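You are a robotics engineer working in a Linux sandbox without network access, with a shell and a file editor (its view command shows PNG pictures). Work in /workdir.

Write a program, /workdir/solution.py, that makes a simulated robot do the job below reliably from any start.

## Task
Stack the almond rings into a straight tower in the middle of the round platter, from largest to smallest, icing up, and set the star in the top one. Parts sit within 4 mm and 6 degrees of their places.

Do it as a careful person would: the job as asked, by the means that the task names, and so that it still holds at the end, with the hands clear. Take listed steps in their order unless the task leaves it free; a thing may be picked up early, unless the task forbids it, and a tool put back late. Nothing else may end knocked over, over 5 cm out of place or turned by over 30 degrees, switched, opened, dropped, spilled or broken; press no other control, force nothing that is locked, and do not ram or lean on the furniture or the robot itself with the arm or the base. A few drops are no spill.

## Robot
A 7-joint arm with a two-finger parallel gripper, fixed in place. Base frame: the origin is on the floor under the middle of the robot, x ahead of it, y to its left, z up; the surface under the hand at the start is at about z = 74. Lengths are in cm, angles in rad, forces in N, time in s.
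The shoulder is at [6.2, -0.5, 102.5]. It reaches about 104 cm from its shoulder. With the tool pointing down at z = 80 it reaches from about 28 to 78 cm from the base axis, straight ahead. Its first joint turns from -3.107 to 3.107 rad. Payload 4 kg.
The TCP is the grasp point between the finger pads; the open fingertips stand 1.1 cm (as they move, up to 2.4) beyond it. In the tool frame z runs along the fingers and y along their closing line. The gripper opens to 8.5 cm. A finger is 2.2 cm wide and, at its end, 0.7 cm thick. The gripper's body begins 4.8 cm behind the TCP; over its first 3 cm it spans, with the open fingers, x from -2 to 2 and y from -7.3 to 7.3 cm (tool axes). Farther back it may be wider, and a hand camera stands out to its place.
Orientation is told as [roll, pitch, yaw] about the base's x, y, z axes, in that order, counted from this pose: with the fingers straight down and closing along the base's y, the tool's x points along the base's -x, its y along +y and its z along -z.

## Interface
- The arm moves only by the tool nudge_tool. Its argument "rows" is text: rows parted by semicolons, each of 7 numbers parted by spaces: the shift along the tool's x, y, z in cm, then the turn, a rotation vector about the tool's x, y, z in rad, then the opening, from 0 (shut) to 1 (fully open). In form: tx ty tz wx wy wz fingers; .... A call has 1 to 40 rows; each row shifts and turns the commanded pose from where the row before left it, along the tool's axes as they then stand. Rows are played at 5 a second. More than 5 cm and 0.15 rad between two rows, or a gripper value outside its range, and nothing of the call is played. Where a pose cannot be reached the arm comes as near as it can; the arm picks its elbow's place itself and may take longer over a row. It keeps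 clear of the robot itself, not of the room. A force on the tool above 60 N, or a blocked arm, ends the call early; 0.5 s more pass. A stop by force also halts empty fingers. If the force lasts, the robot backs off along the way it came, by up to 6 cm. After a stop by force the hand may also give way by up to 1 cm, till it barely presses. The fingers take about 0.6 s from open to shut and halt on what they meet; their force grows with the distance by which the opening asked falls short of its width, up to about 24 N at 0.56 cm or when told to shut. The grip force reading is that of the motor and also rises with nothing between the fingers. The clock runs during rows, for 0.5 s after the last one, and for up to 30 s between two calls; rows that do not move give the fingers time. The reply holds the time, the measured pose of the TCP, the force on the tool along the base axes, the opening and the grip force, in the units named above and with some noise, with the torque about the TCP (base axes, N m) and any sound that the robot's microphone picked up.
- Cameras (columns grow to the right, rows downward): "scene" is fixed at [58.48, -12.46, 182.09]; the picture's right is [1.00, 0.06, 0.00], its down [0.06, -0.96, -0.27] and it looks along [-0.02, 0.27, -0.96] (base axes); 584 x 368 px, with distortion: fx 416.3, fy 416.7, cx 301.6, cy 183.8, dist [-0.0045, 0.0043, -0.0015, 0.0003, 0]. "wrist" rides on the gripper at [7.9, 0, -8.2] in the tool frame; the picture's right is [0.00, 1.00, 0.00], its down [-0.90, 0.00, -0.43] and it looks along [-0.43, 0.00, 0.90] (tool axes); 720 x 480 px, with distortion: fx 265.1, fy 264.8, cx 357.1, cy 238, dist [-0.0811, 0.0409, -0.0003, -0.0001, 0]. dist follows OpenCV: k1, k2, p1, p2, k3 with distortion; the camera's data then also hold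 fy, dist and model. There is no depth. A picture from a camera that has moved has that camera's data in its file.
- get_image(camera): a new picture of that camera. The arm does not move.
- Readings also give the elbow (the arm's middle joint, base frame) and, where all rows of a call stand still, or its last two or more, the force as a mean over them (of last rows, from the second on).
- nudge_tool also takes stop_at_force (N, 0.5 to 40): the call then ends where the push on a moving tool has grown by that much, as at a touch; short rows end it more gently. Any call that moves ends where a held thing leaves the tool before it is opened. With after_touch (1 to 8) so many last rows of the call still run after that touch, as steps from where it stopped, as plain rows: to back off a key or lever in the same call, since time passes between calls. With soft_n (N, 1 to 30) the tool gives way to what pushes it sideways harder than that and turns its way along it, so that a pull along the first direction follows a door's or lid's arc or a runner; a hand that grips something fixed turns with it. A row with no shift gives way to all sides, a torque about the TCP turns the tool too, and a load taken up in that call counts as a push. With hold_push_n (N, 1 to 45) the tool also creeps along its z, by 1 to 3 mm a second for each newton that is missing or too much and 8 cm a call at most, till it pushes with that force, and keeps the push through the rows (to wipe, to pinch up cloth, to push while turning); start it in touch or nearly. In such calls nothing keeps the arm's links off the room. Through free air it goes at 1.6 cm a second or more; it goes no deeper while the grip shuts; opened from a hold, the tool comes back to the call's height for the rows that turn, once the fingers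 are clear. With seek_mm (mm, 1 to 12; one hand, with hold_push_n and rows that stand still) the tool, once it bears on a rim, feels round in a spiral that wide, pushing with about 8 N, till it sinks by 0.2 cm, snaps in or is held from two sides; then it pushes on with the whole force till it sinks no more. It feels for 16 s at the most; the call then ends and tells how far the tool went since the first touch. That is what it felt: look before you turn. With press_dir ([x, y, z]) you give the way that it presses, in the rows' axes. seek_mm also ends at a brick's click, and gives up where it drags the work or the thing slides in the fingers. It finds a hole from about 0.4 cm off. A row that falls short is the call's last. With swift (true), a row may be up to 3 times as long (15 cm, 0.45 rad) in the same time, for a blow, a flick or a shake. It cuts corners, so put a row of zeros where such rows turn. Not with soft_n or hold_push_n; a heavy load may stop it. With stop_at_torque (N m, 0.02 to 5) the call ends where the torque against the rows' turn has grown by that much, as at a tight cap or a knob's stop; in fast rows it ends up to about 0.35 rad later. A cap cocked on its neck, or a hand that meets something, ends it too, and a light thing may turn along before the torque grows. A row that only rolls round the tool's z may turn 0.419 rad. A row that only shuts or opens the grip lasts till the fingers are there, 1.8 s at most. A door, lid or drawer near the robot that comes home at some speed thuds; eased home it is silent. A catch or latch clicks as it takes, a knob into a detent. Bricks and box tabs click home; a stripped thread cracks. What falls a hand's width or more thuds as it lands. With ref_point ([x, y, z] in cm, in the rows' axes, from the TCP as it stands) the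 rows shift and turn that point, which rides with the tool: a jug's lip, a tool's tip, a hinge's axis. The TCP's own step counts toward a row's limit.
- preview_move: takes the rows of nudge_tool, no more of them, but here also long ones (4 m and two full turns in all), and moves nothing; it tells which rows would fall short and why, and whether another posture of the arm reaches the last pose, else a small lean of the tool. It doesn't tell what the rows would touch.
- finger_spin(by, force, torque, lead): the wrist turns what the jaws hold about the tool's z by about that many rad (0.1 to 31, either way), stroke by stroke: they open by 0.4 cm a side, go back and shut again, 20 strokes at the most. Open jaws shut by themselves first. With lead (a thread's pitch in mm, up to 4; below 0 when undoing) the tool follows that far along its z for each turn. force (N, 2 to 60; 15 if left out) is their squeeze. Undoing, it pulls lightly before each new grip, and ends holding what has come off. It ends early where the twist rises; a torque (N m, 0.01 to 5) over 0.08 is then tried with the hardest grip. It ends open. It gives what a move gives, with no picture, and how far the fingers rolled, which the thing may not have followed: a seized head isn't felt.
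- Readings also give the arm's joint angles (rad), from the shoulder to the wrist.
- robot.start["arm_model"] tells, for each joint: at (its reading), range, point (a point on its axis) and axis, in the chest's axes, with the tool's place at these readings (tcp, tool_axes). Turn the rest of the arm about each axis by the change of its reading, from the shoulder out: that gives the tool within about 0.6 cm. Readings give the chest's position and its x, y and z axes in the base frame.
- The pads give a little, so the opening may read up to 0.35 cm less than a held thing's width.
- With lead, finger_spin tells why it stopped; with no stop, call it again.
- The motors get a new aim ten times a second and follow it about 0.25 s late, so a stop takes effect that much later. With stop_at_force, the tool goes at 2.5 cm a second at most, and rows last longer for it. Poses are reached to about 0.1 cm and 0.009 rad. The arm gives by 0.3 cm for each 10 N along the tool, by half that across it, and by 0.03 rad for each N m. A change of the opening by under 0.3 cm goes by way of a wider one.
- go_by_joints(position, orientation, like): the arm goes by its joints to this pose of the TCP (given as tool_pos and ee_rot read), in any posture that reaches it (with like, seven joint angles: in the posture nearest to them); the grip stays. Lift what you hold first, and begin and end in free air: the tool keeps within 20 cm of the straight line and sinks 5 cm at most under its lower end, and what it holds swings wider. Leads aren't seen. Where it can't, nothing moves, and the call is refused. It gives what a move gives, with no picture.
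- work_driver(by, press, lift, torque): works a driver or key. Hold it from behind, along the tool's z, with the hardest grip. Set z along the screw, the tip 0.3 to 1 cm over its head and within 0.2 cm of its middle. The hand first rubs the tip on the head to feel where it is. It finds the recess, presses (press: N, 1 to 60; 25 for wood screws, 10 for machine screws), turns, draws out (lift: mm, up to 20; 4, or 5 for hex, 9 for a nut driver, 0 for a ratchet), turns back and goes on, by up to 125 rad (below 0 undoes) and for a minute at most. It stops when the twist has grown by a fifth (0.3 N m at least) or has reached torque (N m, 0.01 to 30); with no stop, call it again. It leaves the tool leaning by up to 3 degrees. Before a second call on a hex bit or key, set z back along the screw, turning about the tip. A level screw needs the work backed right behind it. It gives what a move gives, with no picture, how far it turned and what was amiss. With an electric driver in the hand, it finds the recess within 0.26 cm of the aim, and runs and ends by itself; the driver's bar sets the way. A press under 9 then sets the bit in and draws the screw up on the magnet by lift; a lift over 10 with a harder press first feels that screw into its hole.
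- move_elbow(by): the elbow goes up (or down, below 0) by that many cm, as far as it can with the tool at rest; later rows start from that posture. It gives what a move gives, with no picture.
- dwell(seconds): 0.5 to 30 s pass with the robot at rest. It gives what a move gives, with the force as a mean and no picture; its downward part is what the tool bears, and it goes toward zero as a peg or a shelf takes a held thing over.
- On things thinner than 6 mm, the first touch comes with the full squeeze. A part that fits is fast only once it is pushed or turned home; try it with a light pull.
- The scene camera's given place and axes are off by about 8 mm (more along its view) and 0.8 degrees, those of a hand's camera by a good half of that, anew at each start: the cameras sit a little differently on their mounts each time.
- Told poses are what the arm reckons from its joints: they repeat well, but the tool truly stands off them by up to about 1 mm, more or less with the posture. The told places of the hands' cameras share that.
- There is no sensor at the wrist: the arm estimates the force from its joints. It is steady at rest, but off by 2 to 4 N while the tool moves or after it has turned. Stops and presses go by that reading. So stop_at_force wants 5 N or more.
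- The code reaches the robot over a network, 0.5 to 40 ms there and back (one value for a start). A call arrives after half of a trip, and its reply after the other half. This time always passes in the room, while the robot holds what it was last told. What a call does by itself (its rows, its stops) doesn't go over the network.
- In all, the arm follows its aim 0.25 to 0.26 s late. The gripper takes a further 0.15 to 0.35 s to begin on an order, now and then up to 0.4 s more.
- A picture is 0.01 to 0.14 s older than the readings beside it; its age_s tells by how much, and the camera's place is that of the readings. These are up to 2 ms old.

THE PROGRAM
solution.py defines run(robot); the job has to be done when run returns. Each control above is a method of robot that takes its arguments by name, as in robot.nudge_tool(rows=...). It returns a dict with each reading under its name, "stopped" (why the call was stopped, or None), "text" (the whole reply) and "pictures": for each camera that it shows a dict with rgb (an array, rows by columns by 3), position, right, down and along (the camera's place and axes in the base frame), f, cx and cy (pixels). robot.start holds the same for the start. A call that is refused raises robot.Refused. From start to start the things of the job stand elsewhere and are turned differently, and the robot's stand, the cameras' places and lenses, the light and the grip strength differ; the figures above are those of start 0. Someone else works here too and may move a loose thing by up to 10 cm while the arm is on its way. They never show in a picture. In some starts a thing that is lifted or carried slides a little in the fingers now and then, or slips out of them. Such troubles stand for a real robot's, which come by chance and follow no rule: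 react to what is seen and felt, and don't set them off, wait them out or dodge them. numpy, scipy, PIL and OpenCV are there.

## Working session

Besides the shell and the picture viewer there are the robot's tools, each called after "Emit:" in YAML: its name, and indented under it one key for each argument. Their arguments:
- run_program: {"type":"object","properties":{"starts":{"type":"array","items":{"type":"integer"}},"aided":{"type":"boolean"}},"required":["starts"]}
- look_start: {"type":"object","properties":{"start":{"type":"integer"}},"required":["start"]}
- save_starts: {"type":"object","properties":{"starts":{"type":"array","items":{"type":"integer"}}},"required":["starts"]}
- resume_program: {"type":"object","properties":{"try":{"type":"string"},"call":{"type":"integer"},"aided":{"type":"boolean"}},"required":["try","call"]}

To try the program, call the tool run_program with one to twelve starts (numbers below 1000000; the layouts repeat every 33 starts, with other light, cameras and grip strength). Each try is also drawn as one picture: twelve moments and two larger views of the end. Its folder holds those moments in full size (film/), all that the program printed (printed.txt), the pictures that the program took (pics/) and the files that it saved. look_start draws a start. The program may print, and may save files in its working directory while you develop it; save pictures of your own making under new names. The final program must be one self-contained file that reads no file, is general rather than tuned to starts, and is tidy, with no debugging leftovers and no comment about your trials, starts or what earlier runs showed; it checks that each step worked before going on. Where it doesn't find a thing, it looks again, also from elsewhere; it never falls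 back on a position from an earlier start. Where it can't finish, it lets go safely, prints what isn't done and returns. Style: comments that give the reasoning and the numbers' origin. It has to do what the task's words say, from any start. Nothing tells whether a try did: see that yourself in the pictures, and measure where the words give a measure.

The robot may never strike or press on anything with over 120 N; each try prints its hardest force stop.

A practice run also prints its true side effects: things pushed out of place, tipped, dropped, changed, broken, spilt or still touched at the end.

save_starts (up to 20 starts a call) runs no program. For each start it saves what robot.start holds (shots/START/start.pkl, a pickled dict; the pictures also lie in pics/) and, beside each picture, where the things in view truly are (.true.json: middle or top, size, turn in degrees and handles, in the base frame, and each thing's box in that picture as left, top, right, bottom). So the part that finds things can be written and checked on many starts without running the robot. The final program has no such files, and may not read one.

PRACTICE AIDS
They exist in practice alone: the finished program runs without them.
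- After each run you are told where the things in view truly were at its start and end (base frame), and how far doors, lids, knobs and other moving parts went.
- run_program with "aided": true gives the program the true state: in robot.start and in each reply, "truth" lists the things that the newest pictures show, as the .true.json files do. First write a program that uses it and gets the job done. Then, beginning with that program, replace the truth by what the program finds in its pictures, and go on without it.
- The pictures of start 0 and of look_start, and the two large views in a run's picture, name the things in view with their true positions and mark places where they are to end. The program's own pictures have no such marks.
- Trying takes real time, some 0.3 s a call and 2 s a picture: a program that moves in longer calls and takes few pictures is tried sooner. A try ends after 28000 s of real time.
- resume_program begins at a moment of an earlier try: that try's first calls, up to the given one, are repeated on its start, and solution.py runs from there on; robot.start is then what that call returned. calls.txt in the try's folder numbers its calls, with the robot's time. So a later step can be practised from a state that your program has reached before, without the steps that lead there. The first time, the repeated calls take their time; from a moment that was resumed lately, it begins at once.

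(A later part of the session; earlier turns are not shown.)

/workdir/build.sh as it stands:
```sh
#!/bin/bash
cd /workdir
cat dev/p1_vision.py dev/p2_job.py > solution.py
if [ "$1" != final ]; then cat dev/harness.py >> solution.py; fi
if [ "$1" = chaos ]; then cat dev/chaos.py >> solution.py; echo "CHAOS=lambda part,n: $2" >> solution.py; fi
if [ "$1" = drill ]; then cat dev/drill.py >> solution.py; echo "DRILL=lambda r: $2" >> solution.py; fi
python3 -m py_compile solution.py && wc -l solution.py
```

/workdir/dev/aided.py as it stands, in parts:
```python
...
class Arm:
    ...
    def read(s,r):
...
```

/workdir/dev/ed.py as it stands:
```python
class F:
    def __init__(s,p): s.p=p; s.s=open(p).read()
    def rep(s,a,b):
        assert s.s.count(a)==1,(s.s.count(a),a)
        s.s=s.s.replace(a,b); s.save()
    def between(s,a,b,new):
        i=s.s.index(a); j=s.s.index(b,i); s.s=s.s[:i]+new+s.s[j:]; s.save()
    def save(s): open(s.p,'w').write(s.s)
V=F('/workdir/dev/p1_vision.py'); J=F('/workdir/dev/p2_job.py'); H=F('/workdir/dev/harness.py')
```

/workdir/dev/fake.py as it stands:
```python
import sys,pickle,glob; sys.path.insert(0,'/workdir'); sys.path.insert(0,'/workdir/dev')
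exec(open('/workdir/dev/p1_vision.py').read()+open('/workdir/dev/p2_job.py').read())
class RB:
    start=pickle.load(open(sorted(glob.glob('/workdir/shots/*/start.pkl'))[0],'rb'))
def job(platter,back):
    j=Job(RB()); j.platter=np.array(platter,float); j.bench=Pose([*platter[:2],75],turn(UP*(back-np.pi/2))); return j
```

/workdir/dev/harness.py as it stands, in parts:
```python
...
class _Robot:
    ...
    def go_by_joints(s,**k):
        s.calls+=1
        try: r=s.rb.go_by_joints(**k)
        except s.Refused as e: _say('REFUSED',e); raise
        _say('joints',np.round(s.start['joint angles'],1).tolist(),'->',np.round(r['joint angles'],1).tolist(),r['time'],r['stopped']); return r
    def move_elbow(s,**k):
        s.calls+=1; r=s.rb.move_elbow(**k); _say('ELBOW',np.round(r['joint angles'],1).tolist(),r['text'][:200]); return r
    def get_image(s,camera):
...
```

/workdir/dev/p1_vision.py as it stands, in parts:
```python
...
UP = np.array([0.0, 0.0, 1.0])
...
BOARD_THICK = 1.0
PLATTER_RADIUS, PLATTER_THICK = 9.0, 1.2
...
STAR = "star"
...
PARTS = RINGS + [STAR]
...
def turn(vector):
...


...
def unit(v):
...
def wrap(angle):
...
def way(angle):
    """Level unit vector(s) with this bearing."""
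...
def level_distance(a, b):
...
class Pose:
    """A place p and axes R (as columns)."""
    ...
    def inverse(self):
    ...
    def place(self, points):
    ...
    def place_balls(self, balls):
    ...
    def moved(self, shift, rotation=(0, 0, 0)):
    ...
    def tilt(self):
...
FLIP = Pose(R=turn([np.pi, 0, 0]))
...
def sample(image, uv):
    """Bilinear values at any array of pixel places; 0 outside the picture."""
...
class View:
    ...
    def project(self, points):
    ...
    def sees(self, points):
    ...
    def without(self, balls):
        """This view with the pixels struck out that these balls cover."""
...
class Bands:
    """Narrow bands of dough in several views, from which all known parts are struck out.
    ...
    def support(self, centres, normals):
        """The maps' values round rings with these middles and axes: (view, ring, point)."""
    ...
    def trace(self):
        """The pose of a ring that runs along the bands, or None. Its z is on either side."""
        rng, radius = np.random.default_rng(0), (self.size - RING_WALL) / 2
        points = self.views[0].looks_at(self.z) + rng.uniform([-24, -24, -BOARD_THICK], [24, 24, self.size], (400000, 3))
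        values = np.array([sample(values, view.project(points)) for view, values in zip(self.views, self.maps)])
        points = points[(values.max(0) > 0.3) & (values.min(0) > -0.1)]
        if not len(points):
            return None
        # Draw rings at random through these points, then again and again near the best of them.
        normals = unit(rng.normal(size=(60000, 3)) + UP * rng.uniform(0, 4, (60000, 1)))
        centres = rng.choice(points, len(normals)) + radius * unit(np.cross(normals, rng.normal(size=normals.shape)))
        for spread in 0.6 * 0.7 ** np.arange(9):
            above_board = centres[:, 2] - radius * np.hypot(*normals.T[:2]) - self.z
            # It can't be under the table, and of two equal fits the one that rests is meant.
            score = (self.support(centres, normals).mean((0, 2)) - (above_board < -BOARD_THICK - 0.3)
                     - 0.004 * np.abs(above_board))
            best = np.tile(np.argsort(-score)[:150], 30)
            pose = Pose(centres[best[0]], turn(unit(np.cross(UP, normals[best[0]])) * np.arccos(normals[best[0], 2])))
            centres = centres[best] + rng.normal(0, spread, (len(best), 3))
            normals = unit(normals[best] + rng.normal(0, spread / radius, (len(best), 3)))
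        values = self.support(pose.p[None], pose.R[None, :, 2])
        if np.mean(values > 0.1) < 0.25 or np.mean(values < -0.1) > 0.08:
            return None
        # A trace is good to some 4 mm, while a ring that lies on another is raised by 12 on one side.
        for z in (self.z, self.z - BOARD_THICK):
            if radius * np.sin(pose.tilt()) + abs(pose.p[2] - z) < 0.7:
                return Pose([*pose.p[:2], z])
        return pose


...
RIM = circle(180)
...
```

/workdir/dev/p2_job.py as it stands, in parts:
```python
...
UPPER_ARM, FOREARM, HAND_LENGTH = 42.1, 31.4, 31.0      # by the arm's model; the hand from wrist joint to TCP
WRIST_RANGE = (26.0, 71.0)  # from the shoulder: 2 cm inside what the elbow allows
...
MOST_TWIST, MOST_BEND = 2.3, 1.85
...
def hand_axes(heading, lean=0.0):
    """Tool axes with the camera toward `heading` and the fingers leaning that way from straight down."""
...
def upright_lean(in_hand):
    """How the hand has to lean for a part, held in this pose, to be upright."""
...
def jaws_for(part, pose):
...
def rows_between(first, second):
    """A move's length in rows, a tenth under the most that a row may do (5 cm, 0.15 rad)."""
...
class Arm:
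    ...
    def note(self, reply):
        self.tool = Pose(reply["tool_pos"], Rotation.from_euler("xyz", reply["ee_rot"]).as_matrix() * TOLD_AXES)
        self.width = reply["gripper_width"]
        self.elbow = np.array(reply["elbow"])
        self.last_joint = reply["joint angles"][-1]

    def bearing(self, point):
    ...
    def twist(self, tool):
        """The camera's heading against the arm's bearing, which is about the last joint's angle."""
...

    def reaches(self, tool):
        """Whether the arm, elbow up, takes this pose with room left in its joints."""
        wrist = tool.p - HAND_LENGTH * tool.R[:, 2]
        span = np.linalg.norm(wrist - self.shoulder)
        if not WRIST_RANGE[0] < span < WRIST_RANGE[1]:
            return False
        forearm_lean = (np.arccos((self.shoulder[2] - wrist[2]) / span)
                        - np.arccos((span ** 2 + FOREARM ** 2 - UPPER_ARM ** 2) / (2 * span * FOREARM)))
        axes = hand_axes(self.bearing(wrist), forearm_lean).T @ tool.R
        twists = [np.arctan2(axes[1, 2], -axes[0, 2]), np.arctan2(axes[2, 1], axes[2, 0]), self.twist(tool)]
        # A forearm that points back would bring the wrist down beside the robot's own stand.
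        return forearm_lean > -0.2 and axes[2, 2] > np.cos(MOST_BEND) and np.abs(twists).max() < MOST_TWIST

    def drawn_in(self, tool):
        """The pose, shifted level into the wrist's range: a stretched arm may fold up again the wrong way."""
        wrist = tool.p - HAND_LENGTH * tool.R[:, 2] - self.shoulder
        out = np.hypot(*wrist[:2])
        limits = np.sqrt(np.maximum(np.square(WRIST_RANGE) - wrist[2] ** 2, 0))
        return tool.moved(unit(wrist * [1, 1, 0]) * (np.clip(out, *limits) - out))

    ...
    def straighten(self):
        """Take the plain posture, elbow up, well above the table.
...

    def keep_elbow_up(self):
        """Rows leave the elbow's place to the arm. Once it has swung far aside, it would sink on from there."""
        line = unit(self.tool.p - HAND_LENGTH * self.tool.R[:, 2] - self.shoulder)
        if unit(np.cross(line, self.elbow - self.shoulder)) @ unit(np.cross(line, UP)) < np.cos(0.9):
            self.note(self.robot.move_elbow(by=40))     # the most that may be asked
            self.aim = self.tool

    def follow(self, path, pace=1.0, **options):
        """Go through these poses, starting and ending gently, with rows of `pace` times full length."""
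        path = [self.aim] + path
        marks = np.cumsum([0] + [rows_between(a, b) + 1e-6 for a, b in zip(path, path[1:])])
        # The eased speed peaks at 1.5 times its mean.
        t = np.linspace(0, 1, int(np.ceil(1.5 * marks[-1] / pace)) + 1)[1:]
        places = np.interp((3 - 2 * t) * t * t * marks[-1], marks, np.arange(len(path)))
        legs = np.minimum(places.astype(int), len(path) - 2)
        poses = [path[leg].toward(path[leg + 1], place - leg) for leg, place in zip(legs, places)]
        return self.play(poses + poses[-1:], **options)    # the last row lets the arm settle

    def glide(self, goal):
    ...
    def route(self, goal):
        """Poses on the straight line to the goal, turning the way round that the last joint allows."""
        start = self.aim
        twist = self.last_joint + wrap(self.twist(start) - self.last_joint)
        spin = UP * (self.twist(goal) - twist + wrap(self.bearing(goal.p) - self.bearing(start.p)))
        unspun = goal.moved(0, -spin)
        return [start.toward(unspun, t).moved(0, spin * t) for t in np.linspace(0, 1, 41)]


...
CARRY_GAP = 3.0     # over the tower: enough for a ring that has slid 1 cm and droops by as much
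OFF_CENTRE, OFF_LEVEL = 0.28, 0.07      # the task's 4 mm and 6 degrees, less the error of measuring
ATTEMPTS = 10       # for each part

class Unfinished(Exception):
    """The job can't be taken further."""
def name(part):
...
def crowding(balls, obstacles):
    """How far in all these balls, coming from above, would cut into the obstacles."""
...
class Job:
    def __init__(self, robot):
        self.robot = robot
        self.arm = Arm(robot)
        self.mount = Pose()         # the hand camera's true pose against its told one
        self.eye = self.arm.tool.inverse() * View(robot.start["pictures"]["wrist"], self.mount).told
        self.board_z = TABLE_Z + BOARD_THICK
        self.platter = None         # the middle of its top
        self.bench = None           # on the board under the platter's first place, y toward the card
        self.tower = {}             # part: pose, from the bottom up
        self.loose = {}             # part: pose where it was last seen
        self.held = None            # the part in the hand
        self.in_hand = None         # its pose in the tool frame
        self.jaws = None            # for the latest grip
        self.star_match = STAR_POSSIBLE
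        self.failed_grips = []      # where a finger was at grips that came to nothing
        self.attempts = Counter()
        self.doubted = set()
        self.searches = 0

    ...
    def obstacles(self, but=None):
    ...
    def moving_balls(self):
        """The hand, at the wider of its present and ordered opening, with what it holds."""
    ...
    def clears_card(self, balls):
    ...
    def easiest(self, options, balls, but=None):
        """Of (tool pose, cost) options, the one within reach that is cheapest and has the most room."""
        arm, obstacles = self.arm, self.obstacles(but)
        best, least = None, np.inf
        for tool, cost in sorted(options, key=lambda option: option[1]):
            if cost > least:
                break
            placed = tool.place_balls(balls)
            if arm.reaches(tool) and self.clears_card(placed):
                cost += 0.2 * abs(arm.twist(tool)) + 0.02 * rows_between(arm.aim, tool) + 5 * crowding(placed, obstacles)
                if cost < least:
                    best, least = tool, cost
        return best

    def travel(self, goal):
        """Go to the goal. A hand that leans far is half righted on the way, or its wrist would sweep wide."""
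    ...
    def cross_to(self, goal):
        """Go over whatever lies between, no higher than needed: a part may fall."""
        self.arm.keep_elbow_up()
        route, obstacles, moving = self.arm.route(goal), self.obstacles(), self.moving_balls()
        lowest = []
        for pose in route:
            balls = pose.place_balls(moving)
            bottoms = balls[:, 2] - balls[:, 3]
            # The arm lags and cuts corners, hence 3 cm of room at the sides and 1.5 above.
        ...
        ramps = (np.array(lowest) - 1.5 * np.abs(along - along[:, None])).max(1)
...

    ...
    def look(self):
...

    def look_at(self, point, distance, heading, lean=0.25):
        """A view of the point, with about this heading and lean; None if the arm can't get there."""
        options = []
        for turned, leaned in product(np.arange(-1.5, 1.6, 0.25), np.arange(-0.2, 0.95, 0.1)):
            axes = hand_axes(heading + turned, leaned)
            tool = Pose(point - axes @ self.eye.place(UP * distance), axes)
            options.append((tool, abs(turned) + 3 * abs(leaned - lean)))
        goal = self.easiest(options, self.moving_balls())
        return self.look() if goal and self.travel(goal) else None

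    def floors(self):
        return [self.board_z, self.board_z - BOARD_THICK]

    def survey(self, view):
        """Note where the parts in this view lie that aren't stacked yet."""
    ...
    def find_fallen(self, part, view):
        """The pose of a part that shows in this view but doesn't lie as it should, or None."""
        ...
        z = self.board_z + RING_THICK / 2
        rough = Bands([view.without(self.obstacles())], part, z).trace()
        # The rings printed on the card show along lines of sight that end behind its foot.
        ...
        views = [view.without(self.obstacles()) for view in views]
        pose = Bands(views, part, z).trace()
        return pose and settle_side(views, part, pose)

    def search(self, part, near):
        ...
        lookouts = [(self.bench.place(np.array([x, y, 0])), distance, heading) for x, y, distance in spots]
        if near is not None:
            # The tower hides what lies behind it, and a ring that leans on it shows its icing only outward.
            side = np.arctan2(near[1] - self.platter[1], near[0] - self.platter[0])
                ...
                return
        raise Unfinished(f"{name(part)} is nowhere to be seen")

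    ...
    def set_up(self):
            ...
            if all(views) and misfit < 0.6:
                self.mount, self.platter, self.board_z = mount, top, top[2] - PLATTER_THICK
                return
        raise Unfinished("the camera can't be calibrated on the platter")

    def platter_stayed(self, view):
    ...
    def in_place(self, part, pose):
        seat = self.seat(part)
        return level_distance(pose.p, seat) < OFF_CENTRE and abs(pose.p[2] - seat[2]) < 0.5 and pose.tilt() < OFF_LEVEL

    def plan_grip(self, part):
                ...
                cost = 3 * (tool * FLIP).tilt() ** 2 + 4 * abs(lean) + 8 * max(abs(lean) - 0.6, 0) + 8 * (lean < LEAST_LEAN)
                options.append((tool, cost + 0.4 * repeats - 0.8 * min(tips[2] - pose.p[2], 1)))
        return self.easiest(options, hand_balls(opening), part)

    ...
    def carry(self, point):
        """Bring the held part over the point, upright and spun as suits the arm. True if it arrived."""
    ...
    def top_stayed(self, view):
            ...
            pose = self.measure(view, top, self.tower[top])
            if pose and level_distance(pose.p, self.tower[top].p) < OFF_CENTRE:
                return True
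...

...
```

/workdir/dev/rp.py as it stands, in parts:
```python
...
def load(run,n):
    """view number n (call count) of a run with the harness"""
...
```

View /workdir/pics/a.png

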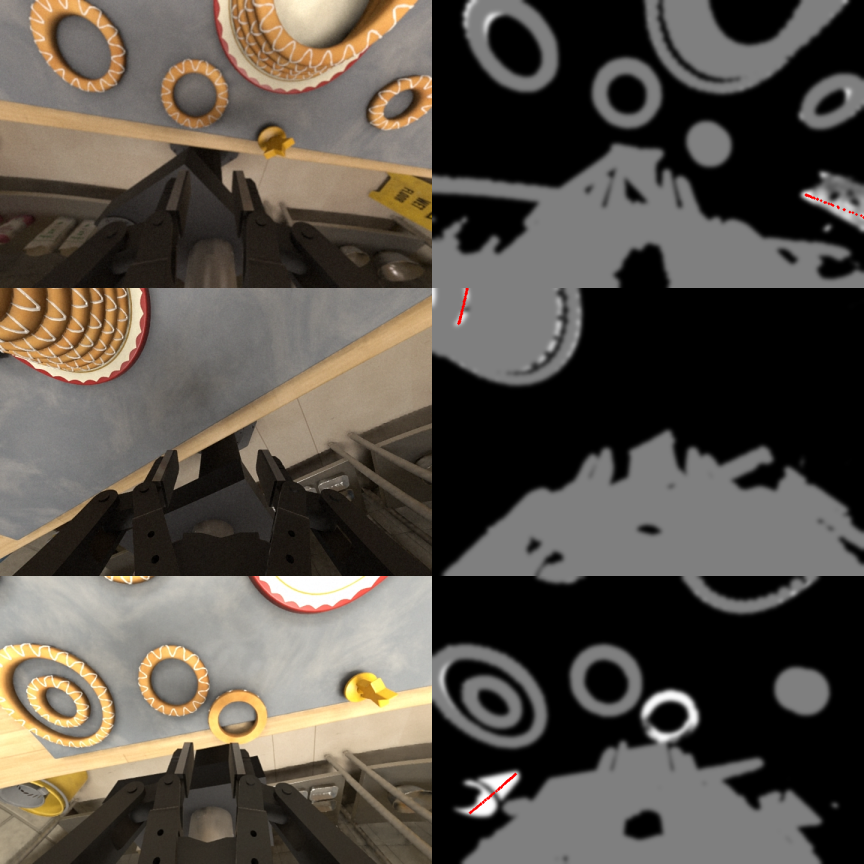

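```bash
cd /workdir && python3 - <<'E'
import sys; sys.path.insert(0,'dev')
from ed import *
V.rep('''            # It can't be under the table, and of two equal fits the one that rests is meant.
            score = (self.support(centres, normals).mean((0, 2)) - (above_board < -BOARD_THICK - 0.3)
                     - 0.004 * np.abs(above_board))
''','''            facing = np.max([np.abs(np.sum(unit(view.camera.p - centres) * normals, 1)) for view in self.views], 0)
            # It can't be under the table; seen edgewise it would suit any streak; and of two equal
            # fits the one that rests is meant.
            score = (self.support(centres, normals).mean((0, 2)) - (above_board < -BOARD_THICK - 0.3)
                     - (facing < 0.4) - 0.004 * np.abs(above_board))
''')
# posture
J.between('''    def keep_elbow_up(self):''','''    def follow(self, path''','''    def keep_posture(self):
        """Rows leave the posture to the arm. Undo what it may drift into, before a joint meets its end."""
        if self.joints[5] < -0.3 or abs(self.joints[4]) > 2.6:
            # The wrist has bent through to its other side. The way back by the joints swings wide.
            if self.glide(self.drawn_in(Pose([*self.aim.p[:2], self.shoulder[2] + 4], self.aim.R))):
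                self.straighten()
        line = unit(self.tool.p - HAND_LENGTH * self.tool.R[:, 2] - self.shoulder)
        if unit(np.cross(line, self.elbow - self.shoulder)) @ unit(np.cross(line, UP)) < np.cos(0.9):
            # An elbow so far aside would sink on from there. 40 is the most that may be asked.
            self.note(self.robot.move_elbow(by=40))
            self.aim = self.tool

''')
J.rep("self.arm.keep_elbow_up()","self.arm.keep_posture()")
J.rep('''        self.last_joint = reply["joint angles"][-1]
''','''        self.joints = reply["joint angles"]
''')
J.rep("twist = self.last_joint + wrap(self.twist(start) - self.last_joint)","twist = self.joints[6] + wrap(self.twist(start) - self.joints[6])")
J.between('''    def reaches(self, tool):''','''    def drawn_in(self''','''    def wrist(self, tool):
        """The wrist joint's place from the shoulder."""
        return tool.p - HAND_LENGTH * tool.R[:, 2] - self.shoulder

    def strain(self, tool):
        """How awkward this pose is for the arm, elbow up; infinite unless room is left in all its joints."""
        wrist = self.wrist(tool)
        span = np.linalg.norm(wrist)
        if not WRIST_RANGE[0] < span < WRIST_RANGE[1]:
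            return np.inf
        forearm_lean = (np.arccos(-wrist[2] / span)
                        - np.arccos((span ** 2 + FOREARM ** 2 - UPPER_ARM ** 2) / (2 * span * FOREARM)))
        axes = hand_axes(np.arctan2(wrist[1], wrist[0]), forearm_lean).T @ tool.R
        bend = np.arccos(np.clip(axes[2, 2], -1, 1))
        twists = np.abs([np.arctan2(axes[1, 2], -axes[0, 2]), np.arctan2(axes[2, 1], axes[2, 0]), self.twist(tool)])
        # A forearm that points back would bring the wrist down beside the robot's own stand.
        if forearm_lean < -0.2 or bend > MOST_BEND or twists.max() > MOST_TWIST:
            return np.inf
        # A wrist that is almost straight may bend through.
        return 0.2 * twists[2] + 5 * max(0.4 - bend, 0)

    def reaches(self, tool):
        return self.strain(tool) < np.inf

''')
J.rep('''        wrist = tool.p - HAND_LENGTH * tool.R[:, 2] - self.shoulder
        out = np.hypot''','''        wrist = self.wrist(tool)
        out = np.hypot''')
J.rep("line = unit(self.tool.p - HAND_LENGTH * self.tool.R[:, 2] - self.shoulder)","line = unit(self.wrist(self.tool))")
J.rep('''            placed = tool.place_balls(balls)
            if arm.reaches(tool) and self.clears_card(placed):
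                cost += 0.2 * abs(arm.twist(tool)) + 0.02 * rows_between(arm.aim, tool) + 5 * crowding(placed, obstacles)
''','''            placed, cost = tool.place_balls(balls), cost + arm.strain(tool)
            if cost < least and self.clears_card(placed):
                cost += 0.02 * rows_between(arm.aim, tool) + 12 * crowding(placed, obstacles)
''')
# colour cast
J.rep('''        self.tower = {}             # part''','''        self.cast = 0.0             # how orange the grey board looks in this light
        self.tower = {}             # part''')
J.rep('''                self.mount, self.platter, self.board_z = mount, top, top[2] - PLATTER_THICK
''','''                self.mount, self.platter, self.board_z = mount, top, top[2] - PLATTER_THICK
                around = top - UP * PLATTER_THICK + RIM * (PLATTER_RADIUS + 1.5)
                self.cast = np.median(sample(views[2].orange, views[2].project(around[views[2].sees(around)])))
''')
J.rep("Bands([view.without(self.obstacles())], part, z).trace()","Bands([view.without(self.obstacles())], part, z, self.cast).trace()")
J.rep("Bands(views, part, z).trace()","Bands(views, part, z, self.cast).trace()")
J.between('''        if near is not None:
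            # The tower hides''','''        raise Unfinished(f"{name(part)} is nowhere''','''        # A part that wasn't seen before most likely lies as it should, so that is tried everywhere first.
        plain = lookouts if near is None else []
        if near is not None:
            # The tower hides what lies behind it, and a ring that leans on it shows its icing only outward.
            side = np.arctan2(near[1] - self.platter[1], near[0] - self.platter[0])
            round_tower = [(self.platter + 17 * way(side + k), 22, heading) for k in (0, 1.2, -1.2, 2.4, -2.4)]
            lookouts = [(near, 24, heading), (near, 24, heading + 1.5)] + round_tower + lookouts
        for count, lookout in enumerate(plain + lookouts):
            view = self.look_at(*lookout)
            if view is None:
                continue
            self.survey(view)
            if part not in self.loose and count >= len(plain):
                pose = self.find_fallen(part, view)
                if pose:
                    self.loose[part] = pose
            if part in self.loose:
                return
''')
E
python3 dev/t22.py; grep -n 'stayed.*False' -B1 runs/016_start{27,35,53}/log.txt | cut -c1-150 | head
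```

```text
014_start3 cast 0.04 8.2/180:0.1 t180,0
014_start37 cast 0.03 8.2/180:0.0 t180,0 | 8.2/180:0.2 t180,0 | 13.8/171:0.1 t171,0
014_start8 cast -0.05 
015_start37 cast 0.03 8.2/180:0.0 t180,0 | 8.2/180:0.1 t180,0 | 13.8/170:0.2 t169,0 | 13.8/170:-,0 | 5.8/180:0.1 t180,1 | far11.4/173:0.2 t173,1 | far7.4/168:0.3 t171,1 | 7.4/90:0.2 t90,1
016_start1 cast 0.02 far9.8/0:-,- | far9.8/0:-,- | far8.2/10:0.2 t11,- | 6.6/180:0.2 t180,0 | far6.6/180:0.2 t180,1 | far6.6/180:-,29 | 6.6/180:0.2 t180,0 | far6.6/180:0.1 t180,1 | far6.6/180:0.8 t172,1
016_start27 cast 0.02 9.8/60:-,1 | far9.8/60:-,5 | 9.8/60:-,1 | far9.8/60:-,10 | far9.8/60:-,4 | far9.8/60:0.2 t60,1 | far5.0/180:0.1 t180,0
016_start35 cast 0.04 far11.4/9:-,- | far11.4/9:-,19 | far11.4/9:-,18 | far11.4/9:-,- | far11.4/9:-,- | far11.4/9:-,- | far11.4/9:-,- | far11.4/9:-,- | far11.4/9:-,18
016_start40 cast 0.02 12.2/27:0.1 t27,1 | far8.2/180:0.4 t180,0
016_start53 cast 0.04 
016_start61 cast 0.02 far8.2/59:-,1 | 6.6/67:-,3 | far6.6/67:-,4 | far6.6/67:-,- | 5.0/159:0.2 t146,1 | 5.0/159:0.3 t146,1 | far5.0/159:-,11 | far5.0/159:0.3 t161,11 | far5.0/159:-,11
```

```bash
cd /workdir && python3 - <<'E'
import sys; sys.path.insert(0,'dev')
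from ed import *
J.between('''    def look_at(self''','''    def floors(self''','''    def look_at(self, point, distance, heading, lean=0.25):
        """A view of the point, with about this distance, heading and lean; None if the arm can't get there."""
        options = []
        for back, turned, leaned in product((0, 6, 12), np.arange(-1.5, 1.6, 0.25), np.arange(-0.2, 0.95, 0.1)):
            axes = hand_axes(heading + turned, leaned)
            tool = Pose(point - axes @ self.eye.place(UP * (distance + back)), axes)
            options.append((tool, 0.4 * back + abs(turned) + 3 * abs(leaned - lean)))
        # With 3 cm more room, since a lost ring may lie on the tower or lean on it.
        goal = self.easiest(options, self.moving_balls() + [0, 0, 0, 3])
        return self.look() if goal and self.travel(goal) else None

''')
J.rep("options.append((tool, cost + 0.4 * repeats - 0.8 * min(tips[2] - pose.p[2], 1)))","options.append((tool, cost * (1 + 0.2 * repeats) + 0.4 * repeats - 0.8 * min(tips[2] - pose.p[2], 1)))")
H.rep("r['text'][:200]); return r","r['stopped']); return r")
E
./build.sh chaos "n<1 and (part==STAR or part in (12.2,9.8,8.2,6.6,5.8,5.0))"
```

```text
1641 solution.py
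```

Emit:
run_program:
  starts: [1,35,61,27,69,78]
  aided: true

```text
start 1: the program ran to its end; ended at 727 s after 365 calls; force stops 0; side effects: none; picture: runs/017_start1/film.png
truly, at the start (base frame, cm): cake platter middle [43.7, 41.4, 75.6], turned -45.0 degrees; almond ring middle [10.1, 58.0, 75.6], turned -45.0 degrees; almond ring middle [49.0, 18.4, 75.6], turned -8.0 degrees; almond ring middle [72.2, 18.7, 75.6], turned 29.0 degrees; almond ring middle [33.1, 57.6, 75.6], turned 66.0 degrees; almond ring middle [65.6, -0.9, 75.4], turned -8.0 degrees; almond ring middle [22.5, 69.7, 75.6], turned 140.0 degrees; almond ring middle [60.3, 31.2, 75.6], turned 177.0 degrees; almond ring middle [19.3, 47.2, 75.6], turned 141.0 degrees; almond ring middle [28.2, 34.3, 75.6], turned -109.0 degrees; almond ring middle [10.1, 58.0, 75.6], turned -72.0 degrees; almond ring middle [49.0, 18.4, 75.6], turned -35.0 degrees; almond ring middle [72.2, 18.7, 75.6], turned 2.0 degrees; almond ring middle [33.1, 57.6, 75.6], turned 39.0 degrees; star topper middle [35.2, 25.0, 77.6], turned 174.0 degrees; grey work board middle [40.5, 38.2, 74.5], turned -45.0 degrees
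truly, at the end (base frame, cm): cake platter middle [43.7, 41.4, 75.6], turned -45.0 degrees; almond ring middle [43.8, 41.5, 76.8], turned -72.0 degrees; almond ring middle [43.7, 41.4, 78.0], turned 16.0 degrees; almond ring middle [43.7, 41.4, 79.2], turned 69.0 degrees; almond ring middle [43.6, 41.5, 80.4], turned 44.0 degrees; almond ring middle [43.7, 41.4, 81.6], turned 12.0 degrees; almond ring middle [43.7, 41.4, 82.8], turned 148.0 degrees; almond ring middle [43.7, 41.4, 84.0], turned -158.0 degrees; almond ring middle [43.8, 41.5, 85.2], turned 103.0 degrees; almond ring middle [43.7, 41.5, 86.4], turned -116.0 degrees; almond ring middle [43.8, 41.4, 87.6], turned -112.0 degrees; almond ring middle [43.7, 41.5, 88.8], turned -24.0 degrees; almond ring middle [43.7, 41.4, 90.0], turned 31.0 degrees; almond ring middle [43.8, 41.4, 91.2], turned 27.0 degrees; star topper middle [43.8, 41.5, 93.2], turned 135.0 degrees; grey work board middle [40.5, 38.2, 74.5], turned -45.0 degrees
All rings and the star are in place.
attempts {12.2: 2, 9.8: 2, 8.2: 2, 6.6: 2, 5.8: 2, 5.0: 2, 'star': 4} searches 10 doubted set() cpu 177

start 35: the program ran to its end; ended at 734 s after 360 calls; force stops 0; side effects: none; picture: runs/017_start35/film.png
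truly, at the start (base frame, cm): cake platter middle [40.3, 35.7, 75.6], turned -46.0 degrees; almond ring middle [7.1, 53.0, 75.6], turned -46.0 degrees; almond ring middle [45.2, 12.6, 75.6], turned -9.0 degrees; almond ring middle [68.3, 12.3, 75.6], turned 28.0 degrees; almond ring middle [30.1, 52.1, 75.6], turned 65.0 degrees; almond ring middle [61.3, -6.9, 75.4], turned -127.0 degrees; almond ring middle [19.7, 64.4, 75.6], turned 139.0 degrees; almond ring middle [57.7, 26.5, 75.6], turned -74.0 degrees; almond ring middle [17.8, 40.4, 75.6], turned -147.0 degrees; almond ring middle [24.6, 28.9, 75.6], turned -110.0 degrees; almond ring middle [7.1, 53.0, 75.6], turned -73.0 degrees; almond ring middle [45.2, 12.6, 75.6], turned -36.0 degrees; almond ring middle [68.3, 12.3, 75.6], turned 1.0 degrees; almond ring middle [30.1, 52.1, 75.6], turned 38.0 degrees; star topper middle [29.5, 18.3, 77.6], turned 178.0 degrees
truly, at the end (base frame, cm): cake platter middle [40.3, 35.7, 75.6], turned -46.0 degrees; almond ring middle [40.4, 35.7, 76.8], turned -88.0 degrees; almond ring middle [40.4, 35.7, 78.0], turned 12.0 degrees; almond ring middle [40.4, 35.6, 79.2], turned 63.0 degrees; almond ring middle [40.2, 35.6, 80.4], turned 43.0 degrees; almond ring middle [40.4, 35.7, 81.6], turned -107.0 degrees; almond ring middle [40.4, 35.7, 82.8], turned 102.0 degrees; almond ring middle [40.3, 35.6, 84.0], turned -57.0 degrees; almond ring middle [40.4, 35.7, 85.2], turned -179.0 degrees; almond ring middle [40.4, 35.7, 86.4], turned -136.0 degrees; almond ring middle [40.3, 35.7, 87.6], turned -115.0 degrees; almond ring middle [40.3, 35.4, 88.8], turned -4.0 degrees; almond ring middle [40.3, 35.7, 90.0], turned 39.0 degrees; almond ring middle [40.4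, 35.7, 91.2], turned 25.0 degrees; star topper middle [40.4, 35.7, 93.2], turned -46.0 degrees; grey work board middle [37.1, 32.5, 74.5], turned -46.0 degrees
All rings and the star are in place.
attempts {12.2: 2, 9.8: 2, 8.2: 3, 6.6: 2, 5.8: 2, 5.0: 2, 'star': 3} searches 10 doubted set() cpu 207

start 61: the program ran to its end; ended at 779 s after 387 calls; force stops 0; side effects: none; picture: runs/017_start61/film.png
truly, at the start (base frame, cm): cake platter middle [49.1, -8.4, 75.6], turned -89.0 degrees; almond ring middle [36.5, 26.9, 75.6], turned -89.0 degrees; almond ring middle [36.9, -28.6, 75.6], turned -52.0 degrees; almond ring middle [53.7, -44.5, 75.6], turned -15.0 degrees; almond ring middle [52.7, 10.7, 75.6], turned 22.0 degrees; almond ring middle [36.6, -54.0, 75.4], turned -19.0 degrees; almond ring middle [53.5, 26.7, 75.6], turned 96.0 degrees; almond ring middle [53.9, -27.3, 75.6], turned 133.0 degrees; almond ring middle [35.7, 10.4, 75.6], turned 170.0 degrees; almond ring middle [33.0, -2.7, 75.6], turned -153.0 degrees; almond ring middle [36.5, 26.9, 75.6], turned -116.0 degrees; almond ring middle [36.9, -28.6, 75.6], turned -79.0 degrees; almond ring middle [53.7, -44.5, 75.6], turned -42.0 degrees; almond ring middle [52.7, 10.7, 75.6], turned -5.0 degrees; star topper middle [31.0, -42.8, 77.6], turned -7.0 degrees; grey work board middle [44.6, -8.5, 74.5], turned -89.0 degrees
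truly, at the end (base frame, cm): cake platter middle [49.1, -8.4, 75.6], turned -89.0 degrees; almond ring middle [49.1, -8.5, 76.8], turned -144.0 degrees; almond ring middle [49.1, -8.4, 78.0], turned -25.0 degrees; almond ring middle [49.1, -8.5, 79.2], turned 31.0 degrees; almond ring middle [49.1, -8.4, 80.4], turned -20.0 degrees; almond ring middle [49.1, -8.4, 81.6], turned -3.0 degrees; almond ring middle [49.1, -8.4, 82.8], turned 46.0 degrees; almond ring middle [49.0, -8.4, 84.0], turned 158.0 degrees; almond ring middle [49.1, -8.4, 85.2], turned 132.0 degrees; almond ring middle [49.1, -8.4, 86.4], turned -173.0 degrees; almond ring middle [49.1, -8.4, 87.6], turned -171.0 degrees; almond ring middle [48.9, -8.5, 88.8], turned -55.0 degrees; almond ring middle [49.1, -8.4, 90.0], turned 120.0 degrees; almond ring middle [49.0, -8.4, 91.2], turned -49.0 degrees; star topper middle [49.0, -8.4, 93.2], turned -89.0 degrees; grey work board middle [44.6, -8.5, 74.5], turned -89.0 degrees
All rings and the star are in place.
attempts {12.2: 2, 9.8: 2, 8.2: 2, 6.6: 2, 5.8: 3, 5.0: 2, 'star': 3} searches 10 doubted set() cpu 178

start 27: the program ran to its end; ended at 610 s after 352 calls; force stops 0; side effects: none; picture: runs/017_start27/film.png
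truly, at the start (base frame, cm): cake platter middle [50.1, -16.2, 75.6], turned -91.0 degrees; almond ring middle [38.5, 19.5, 75.6], turned -91.0 degrees; almond ring middle [37.4, -36.0, 75.6], turned -54.0 degrees; almond ring middle [53.7, -52.4, 75.6], turned -17.0 degrees; almond ring middle [54.3, 2.8, 75.6], turned 20.0 degrees; almond ring middle [36.8, -59.8, 75.6], turned 165.0 degrees; almond ring middle [55.5, 18.8, 75.6], turned 94.0 degrees; almond ring middle [54.4, -35.2, 75.6], turned 131.0 degrees; almond ring middle [37.3, 3.0, 75.6], turned 168.0 degrees; almond ring middle [34.2, -10.0, 75.6], turned -155.0 degrees; almond ring middle [38.5, 19.5, 75.6], turned -118.0 degrees; almond ring middle [37.4, -36.0, 75.6], turned -81.0 degrees; almond ring middle [53.7, -52.4, 75.6], turned -44.0 degrees; almond ring middle [54.3, 2.8, 75.6], turned -7.0 degrees; star topper middle [27.4, 1.1, 76.6], turned 29.0 degrees; grey work board middle [45.6, -16.1, 74.5], turned -91.0 degrees
truly, at the end (base frame, cm): cake platter middle [50.1, -16.2, 75.6], turned -91.0 degrees; almond ring middle [50.1, -16.2, 76.8], turned -142.0 degrees; almond ring middle [50.1, -16.2, 78.0], turned -29.0 degrees; almond ring middle [50.2, -16.2, 79.2], turned -4.0 degrees; almond ring middle [50.1, -16.2, 80.4], turned 9.0 degrees; almond ring middle [50.1, -16.2, 81.6], turned -155.0 degrees; almond ring middle [50.1, -16.2, 82.8], turned 46.0 degrees; almond ring middle [50.1, -16.2, 84.0], turned 108.0 degrees; almond ring middle [50.0, -16.1, 85.2], turned 132.0 degrees; almond ring middle [50.1, -16.2, 86.4], turned 140.0 degrees; almond ring middle [50.1, -16.2, 87.6], turned -172.0 degrees; almond ring middle [50.1, -16.3, 88.8], turned -48.0 degrees;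 almond ring middle [50.1, -16.2, 90.0], turned -13.0 degrees; almond ring middle [50.0, -16.2, 91.2], turned -32.0 degrees; star topper middle [50.1, -16.2, 93.2], turned 90.0 degrees; grey work board middle [45.6, -16.1, 74.5], turned -91.0 degrees
All rings and the star are in place.
attempts {12.2: 2, 11.4: 2, 9.8: 3, 8.2: 2, 6.6: 2, 5.8: 2, 5.0: 2, 'star': 2} searches 9 doubted set() cpu 119

start 69: the program ran to its end; ended at 621 s after 353 calls; force stops 0; side effects: none; picture: runs/017_start69/film.png
truly, at the start (base frame, cm): cake platter middle [57.6, 33.3, 75.6], turned -44.0 degrees; almond ring middle [23.7, 49.2, 75.6], turned -44.0 degrees; almond ring middle [63.4, 10.4, 75.6], turned -7.0 degrees; almond ring middle [86.5, 11.1, 75.6], turned 30.0 degrees; almond ring middle [46.7, 49.3, 75.6], turned 67.0 degrees; almond ring middle [76.7, -2.2, 75.6], turned -149.0 degrees; almond ring middle [35.8, 61.1, 75.6], turned 141.0 degrees; almond ring middle [74.5, 23.4, 75.6], turned 178.0 degrees; almond ring middle [34.9, 37.0, 75.6], turned -145.0 degrees; almond ring middle [43.8, 22.8, 75.6], turned 23.0 degrees; almond ring middle [23.7, 49.2, 75.6], turned -71.0 degrees; almond ring middle [63.4, 10.4, 75.6], turned -34.0 degrees; almond ring middle [86.5, 11.1, 75.6], turned 3.0 degrees; almond ring middle [46.7, 49.3, 75.6], turned 40.0 degrees; star topper middle [51.2, 17.9, 77.6], turned -44.0 degrees
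truly, at the end (base frame, cm): cake platter middle [57.6, 33.3, 75.6], turned -44.0 degrees; almond ring middle [57.7, 33.3, 76.8], turned -72.0 degrees; almond ring middle [57.6, 33.3, 78.0], turned 6.0 degrees; almond ring middle [57.7, 33.3, 79.2], turned 56.0 degrees; almond ring middle [57.7, 33.3, 80.4], turned 42.0 degrees; almond ring middle [57.7, 33.3, 81.6], turned -95.0 degrees; almond ring middle [57.7, 33.3, 82.8], turned 102.0 degrees; almond ring middle [57.6, 33.3, 84.0], turned 159.0 degrees; almond ring middle [57.5, 33.3, 85.2], turned -163.0 degrees; almond ring middle [57.6, 33.4, 86.4], turned 26.0 degrees; almond ring middle [57.6, 33.3, 87.6], turned -110.0 degrees; almond ring middle [57.7, 33.4, 88.8], turned -16.0 degrees; almond ring middle [57.6, 33.3, 90.0], turned -18.0 degrees; almond ring middle [57.6, 33.3, 91.2], turned 13.0 degrees; star topper middle [57.6, 33.4, 93.2], turned -44.0 degrees; grey work board middle [54.5, 30.0, 74.5], turned -44.0 degrees
All rings and the star are in place.
attempts {12.2: 2, 9.8: 2, 8.2: 2, 6.6: 2, 5.8: 3, 5.0: 2, 'star': 2} searches 9 doubted set() cpu 117

start 78: the program ran to its end; ended at 657 s after 364 calls; force stops 0; side effects: none; picture: runs/017_start78/film.png
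truly, at the start (base frame, cm): cake platter middle [53.0, 37.8, 75.6], turned -46.0 degrees; almond ring middle [19.7, 54.9, 75.6], turned -46.0 degrees; almond ring middle [58.0, 14.7, 75.6], turned -9.0 degrees; almond ring middle [81.1, 14.6, 75.6], turned 28.0 degrees; almond ring middle [42.6, 54.2, 75.6], turned 65.0 degrees; almond ring middle [69.1, 2.6, 75.6], turned 102.0 degrees; almond ring middle [32.2, 66.4, 75.6], turned 139.0 degrees; almond ring middle [69.5, 27.3, 75.6], turned 176.0 degrees; almond ring middle [30.4, 42.4, 75.6], turned -147.0 degrees; almond ring middle [37.4, 31.0, 75.6], turned -110.0 degrees; almond ring middle [19.7, 54.9, 75.6], turned -73.0 degrees; almond ring middle [58.0, 14.7, 75.6], turned -36.0 degrees; almond ring middle [81.1, 14.6, 75.6], turned 1.0 degrees; almond ring middle [42.6, 54.2, 75.6], turned 38.0 degrees; star topper middle [40.1, 18.7, 76.6], turned 95.0 degrees; grey work board middle [49.8, 34.7, 74.5], turned -46.0 degrees
truly, at the end (base frame, cm): cake platter middle [53.0, 37.8, 75.6], turned -46.0 degrees; almond ring middle [53.0, 37.8, 76.8], turned -68.0 degrees; almond ring middle [53.1, 37.8, 78.0], turned -1.0 degrees; almond ring middle [53.0, 37.8, 79.2], turned 23.0 degrees; almond ring middle [53.0, 37.8, 80.4], turned 43.0 degrees; almond ring middle [53.0, 37.8, 81.6], turned 145.0 degrees; almond ring middle [53.0, 37.9, 82.8], turned 145.0 degrees; almond ring middle [53.0, 37.8, 84.0], turned -161.0 degrees; almond ring middle [53.0, 37.8, 85.2], turned 179.0 degrees; almond ring middle [53.1, 37.8, 86.4], turned -115.0 degrees; almond ring middle [53.0, 37.8, 87.6], turned -113.0 degrees; almond ring middle [53.0, 37.7, 88.8], turned 46.0 degrees; almond ring middle [53.0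, 37.8, 90.0], turned 24.0 degrees; almond ring middle [53.0, 37.8, 91.2], turned 23.0 degrees; star topper middle [53.1, 37.8, 93.2], turned -45.0 degrees; grey work board middle [49.8, 34.7, 74.5], turned -46.0 degrees
All rings and the star are in place.
attempts {12.2: 3, 9.8: 2, 8.2: 2, 6.6: 2, 5.8: 2, 5.0: 2, 'star': 4} searches 9 doubted set() cpu 125
```

```bash
cd /workdir; for s in 1 35 61 27 69 78; do f=runs/017_start$s/log.txt; echo "== $s $(grep -c ELBOW $f) elbow, $(grep -c '^joints' $f) joints:" $(grep 'DROP' $f | sed 's/DROP //; s/ k .*->//; s/tilt /t/' | tr '\n' '|'); grep 'STOP\|pick -> False\|set_down -> False' $f | tail -n +3 | sed 's/ J \[[^]]*\]//' | cut -c1-110; done; python3 - <<'E'
import re,glob,numpy as np
D=[]
for f in sorted(glob.glob('/workdir/runs/017_*/log.txt')):
    s=open(f).read(); top=None
    pl=np.array(eval(re.findall(r'calibrate.*-> \(P\([^)]*\) (\[[^\]]*\])',s)[-1]))
    for m in re.finditer(r'deliver -> True.*?\n(?:.*\n){0,6}? measure_ring V\d+ (\S+) P\([^)]*\) -> Fit\(P\((\S+) (\S+) (\S+) t(\S+)\) m(\S+) s(\S+)\) ERR (\[.*\])',s):
        p=np.array([float(m.group(i)) for i in (2,3)]); e=np.array(eval(m.group(8))); D.append([np.linalg.norm(p-pl[:2]),np.linalg.norm(e[:2]),float(m.group(5))])
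D=np.array(D); print(len(D)); print(np.percentile(D,[50,90,98,100],axis=0).T.round(2))
E
```

```text
== 1 1 elbow, 1 joints: 12.2 r0.1 z80.4 t0|9.8 r0.3 z84.0 t0|8.2 r13.9 z75.6 t0|6.6 r19.6 z75.6 t0|5.8 r31.3 z75.6 t0|5.0 r18.6 z75.6 t0|star r19.7 z76.3 t110|
== 35 0 elbow, 2 joints: 12.2 r0.1 z80.4 t0|9.8 r0.1 z84.0 t0|8.2 r13.3 z75.6 t180|6.6 r0.3 z88.8 t0|5.8 r1.6 z90.0 t0|5.0 r13.3 z75.6 t0|star r22.5 z76.3 t109|
== 61 1 elbow, 3 joints: 12.2 r12.6 z78.0 t12|9.8 r14.7 z75.6 t0|8.2 r14.3 z75.6 t0|6.6 r0.1 z88.8 t0|5.8 r11.8 z75.6 t180|5.0 r10.3 z76.4 t20|star r14.1 z76.3 t109|
== 27 0 elbow, 1 joints: 12.2 r0.3 z80.4 t0|9.8 r8.2 z79.5 t60|8.2 r16.1 z75.6 t0|6.6 r1.5 z88.8 t0|5.8 r23.3 z75.6 t0|5.0 r16.2 z75.6 t0|star r14.9 z77.6 t0|
  #107 rows 5  t 200.8 [41.15, -57.38, 83.55] e [-0.01, 0.05, -0.01] w 0.0 STOP stopped in row 5: the held thi
 pick -> False  0.3s
== 69 2 elbow, 1 joints: 12.2 r0.3 z80.4 t0|9.8 r0.3 z84.0 t0|8.2 r1.4 z86.4 t0|6.6 r16.2 z75.6 t0|5.8 r12.5 z75.6 t180|5.0 r11.2 z76.2 t15|star r14.9 z77.6 t0|
== 78 0 elbow, 4 joints: 12.2 r10.8 z78.2 t26|9.8 r3.3 z84.0 t0|8.2 r3.0 z86.4 t0|6.6 r12.6 z75.6 t0|5.8 r14.3 z75.6 t0|5.0 r0.6 z91.2 t0|star r20.4 z76.0 t120|
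73
[[0.04 0.09 0.12 0.13]
 [0.15 0.26 0.3  0.31]
 [0.2  0.5  0.6  0.7 ]]
```

```bash
cd /workdir && python3 - <<'E'
import sys; sys.path.insert(0,'dev')
from ed import *
J.rep('''OFF_CENTRE, OFF_LEVEL = 0.28, 0.07      # the task's 4 mm and 6 degrees, less the error of measuring
''','''OFF_CENTRE, OFF_LEVEL = 0.3, 0.07       # the task's 4 mm and 6 degrees, less the error of measuring
''')
J.rep('''        seat = self.seat(part)
        return level_distance(pose.p, seat) < OFF_CENTRE and abs''','''        # Setting down is good to 1.5 mm, so a part that is near the limit is worth another attempt.
        seat, limit = self.seat(part), OFF_CENTRE - 0.1 * (self.attempts[part] <= 3)
        return level_distance(pose.p, seat) < limit and abs''')
J.rep("if pose and level_distance(pose.p, self.tower[top].p) < OFF_CENTRE:","if pose and level_distance(pose.p, self.seat(top)) < OFF_CENTRE:")
E
grep -h '^joints' -A1 runs/017_*/log.txt | grep -v '^--' | grep joints | cut -c1-120; ls shots | wc -l; ls shots/3 shots/3/pics 2>/dev/null | head; cat > dev/t24.py <<'E'
import sys,json,time; sys.path.insert(0,'/workdir/dev')
from fake import *
rng=np.random.default_rng(1); seen=set(); bad=0; tot=0; leans=[]; crowd=[]
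for d in sorted(glob.glob('/workdir/shots/*/'),key=lambda s:int(s.split('/')[-2])):
    n=int(d.split('/')[-2])
    if n%33 in seen: continue
    seen.add(n%33); RB.start=pickle.load(open(d+'start.pkl','rb')); T={}
    for f in glob.glob(d+'**/*.true.json',recursive=True):
        t=json.load(open(f)); t=t if isinstance(t,list) else list(t.values())[-1]
        for x in t: T[x['size'][0]]=x
    if 18.0 not in T: print(n,'no platter'); continue
    b=[t for k,t in T.items() if k>60]; yaw=np.radians((b[0] if b else T[18.0])['yaw'])
    j=job(np.array(T[18.0]['centre'])+UP*.6,yaw+np.pi/2)
    for p in PARTS:
        t=T.get(3.8 if p==STAR else p)
        if t: j.loose[p]=Pose(np.array(t['centre'])-UP*1.4*(p==STAR),turn(UP*np.radians(t['yaw'])))
    for p in PARTS:
        if p in j.loose:
            home=j.loose[p]
            for k in range(3):
                j.loose[p]=home if k==0 else home.moved(way(rng.uniform(0,7))*rng.uniform(6,10),UP*rng.uniform(0,7))
                y=j.bench.inverse().place(j.loose[p].p)[1]
                if k and (y<-22 or y>9 or level_distance(j.loose[p].p,j.platter)<9+(2 if p==STAR else p/2)): continue
                g=j.plan_grip(p); tot+=1
                if g is None: bad+=1; print(n,p,k,'no grip',j.loose[p].p.round(0),level_distance(j.loose[p].p,j.arm.shoulder).round()); continue
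                leans.append((g*FLIP).tilt())
                j.held=p; j.in_hand=g.inverse()*j.loose[p]; j.jaws=jaws_for(p,j.loose[p]); keep=j.loose.pop(p); got=[]
                j.travel=lambda goal:got.append(goal) or True; j.holding=lambda:True
                if p==STAR and 5.0 not in j.tower: j.tower[5.0]=Pose(j.seat(5.0))
                if not j.carry(j.seat(p)): bad+=1; print(n,p,k,'no carry lean %.2f'%upright_lean(j.in_hand),level_distance(j.platter,j.arm.shoulder).round())
                j.held=None; j.loose[p]=keep
            del j.loose[p]
        if p!=STAR: j.tower[p]=Pose(j.seat(p))
print(len(seen),'layouts',tot,'plans',bad,'bad; lean pct',np.percentile(leans,[50,90,99,100]).round(2))
E
time python3 dev/t24.py
```

```text
joints [-0.6, 0.4, -1.1, 1.6, 0.4, 1.3, 2.6] -> [0.1, 0.2, -0.0, 1.5, 0.0, 1.4, 0.0] 8.2 None
joints [-0.6, 0.2, 0.2, 1.5, -0.0, 1.5, -2.4] -> [-0.8, 0.2, -0.0, 1.5, 0.0, 1.4, 0.0] 7.7 None
joints [2.1, -0.7, 1.4, 1.7, 0.7, 1.6, 2.4] -> [-0.0, 0.2, 0.0, 1.5, 0.0, 1.4, -0.0] 7.6 None
joints allow a turn about the tool's z of: [4.014, -3.84]
joints [-0.8, 0.7, -1.6, 1.5, 0.7, 1.7, 2.4] -> [-0.0, 0.2, -0.1, 1.5, 0.0, 1.4, 0.0] 7.6 None
joints allow a turn about the tool's z of: [4.014, -4.189]
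joints allow a turn about the tool's z of: [2.793, -4.538]
joints [0.2, 0.4, 0.6, 1.4, -0.2, 1.4, -2.7] -> [-0.2, 0.2, 0.0, 1.5, -0.0, 1.4, 0.0] 8.6 None
joints [-0.7, 0.4, -1.1, 1.6, 0.4, 1.4, 2.7] -> [0.1, 0.2, -0.0, 1.5, 0.0, 1.4, 0.0] 8.4 None
joints allow a turn about the tool's z of: [3.316, -3.665]
joints allow a turn about the tool's z of: [3.665, -3.665]
joints allow a turn about the tool's z of: [4.887, -1.745]
33
shots/3:
pics
start.pkl

shots/3/pics:
000_scene.json
000_scene.png
000_scene.true.json
000_wrist.json
000_wrist.png
33 layouts 1151 plans 0 bad; lean pct [0.   0.   0.35 0.55]
real	5m16.985s
user	5m12.927s
sys	0m0.335s
```

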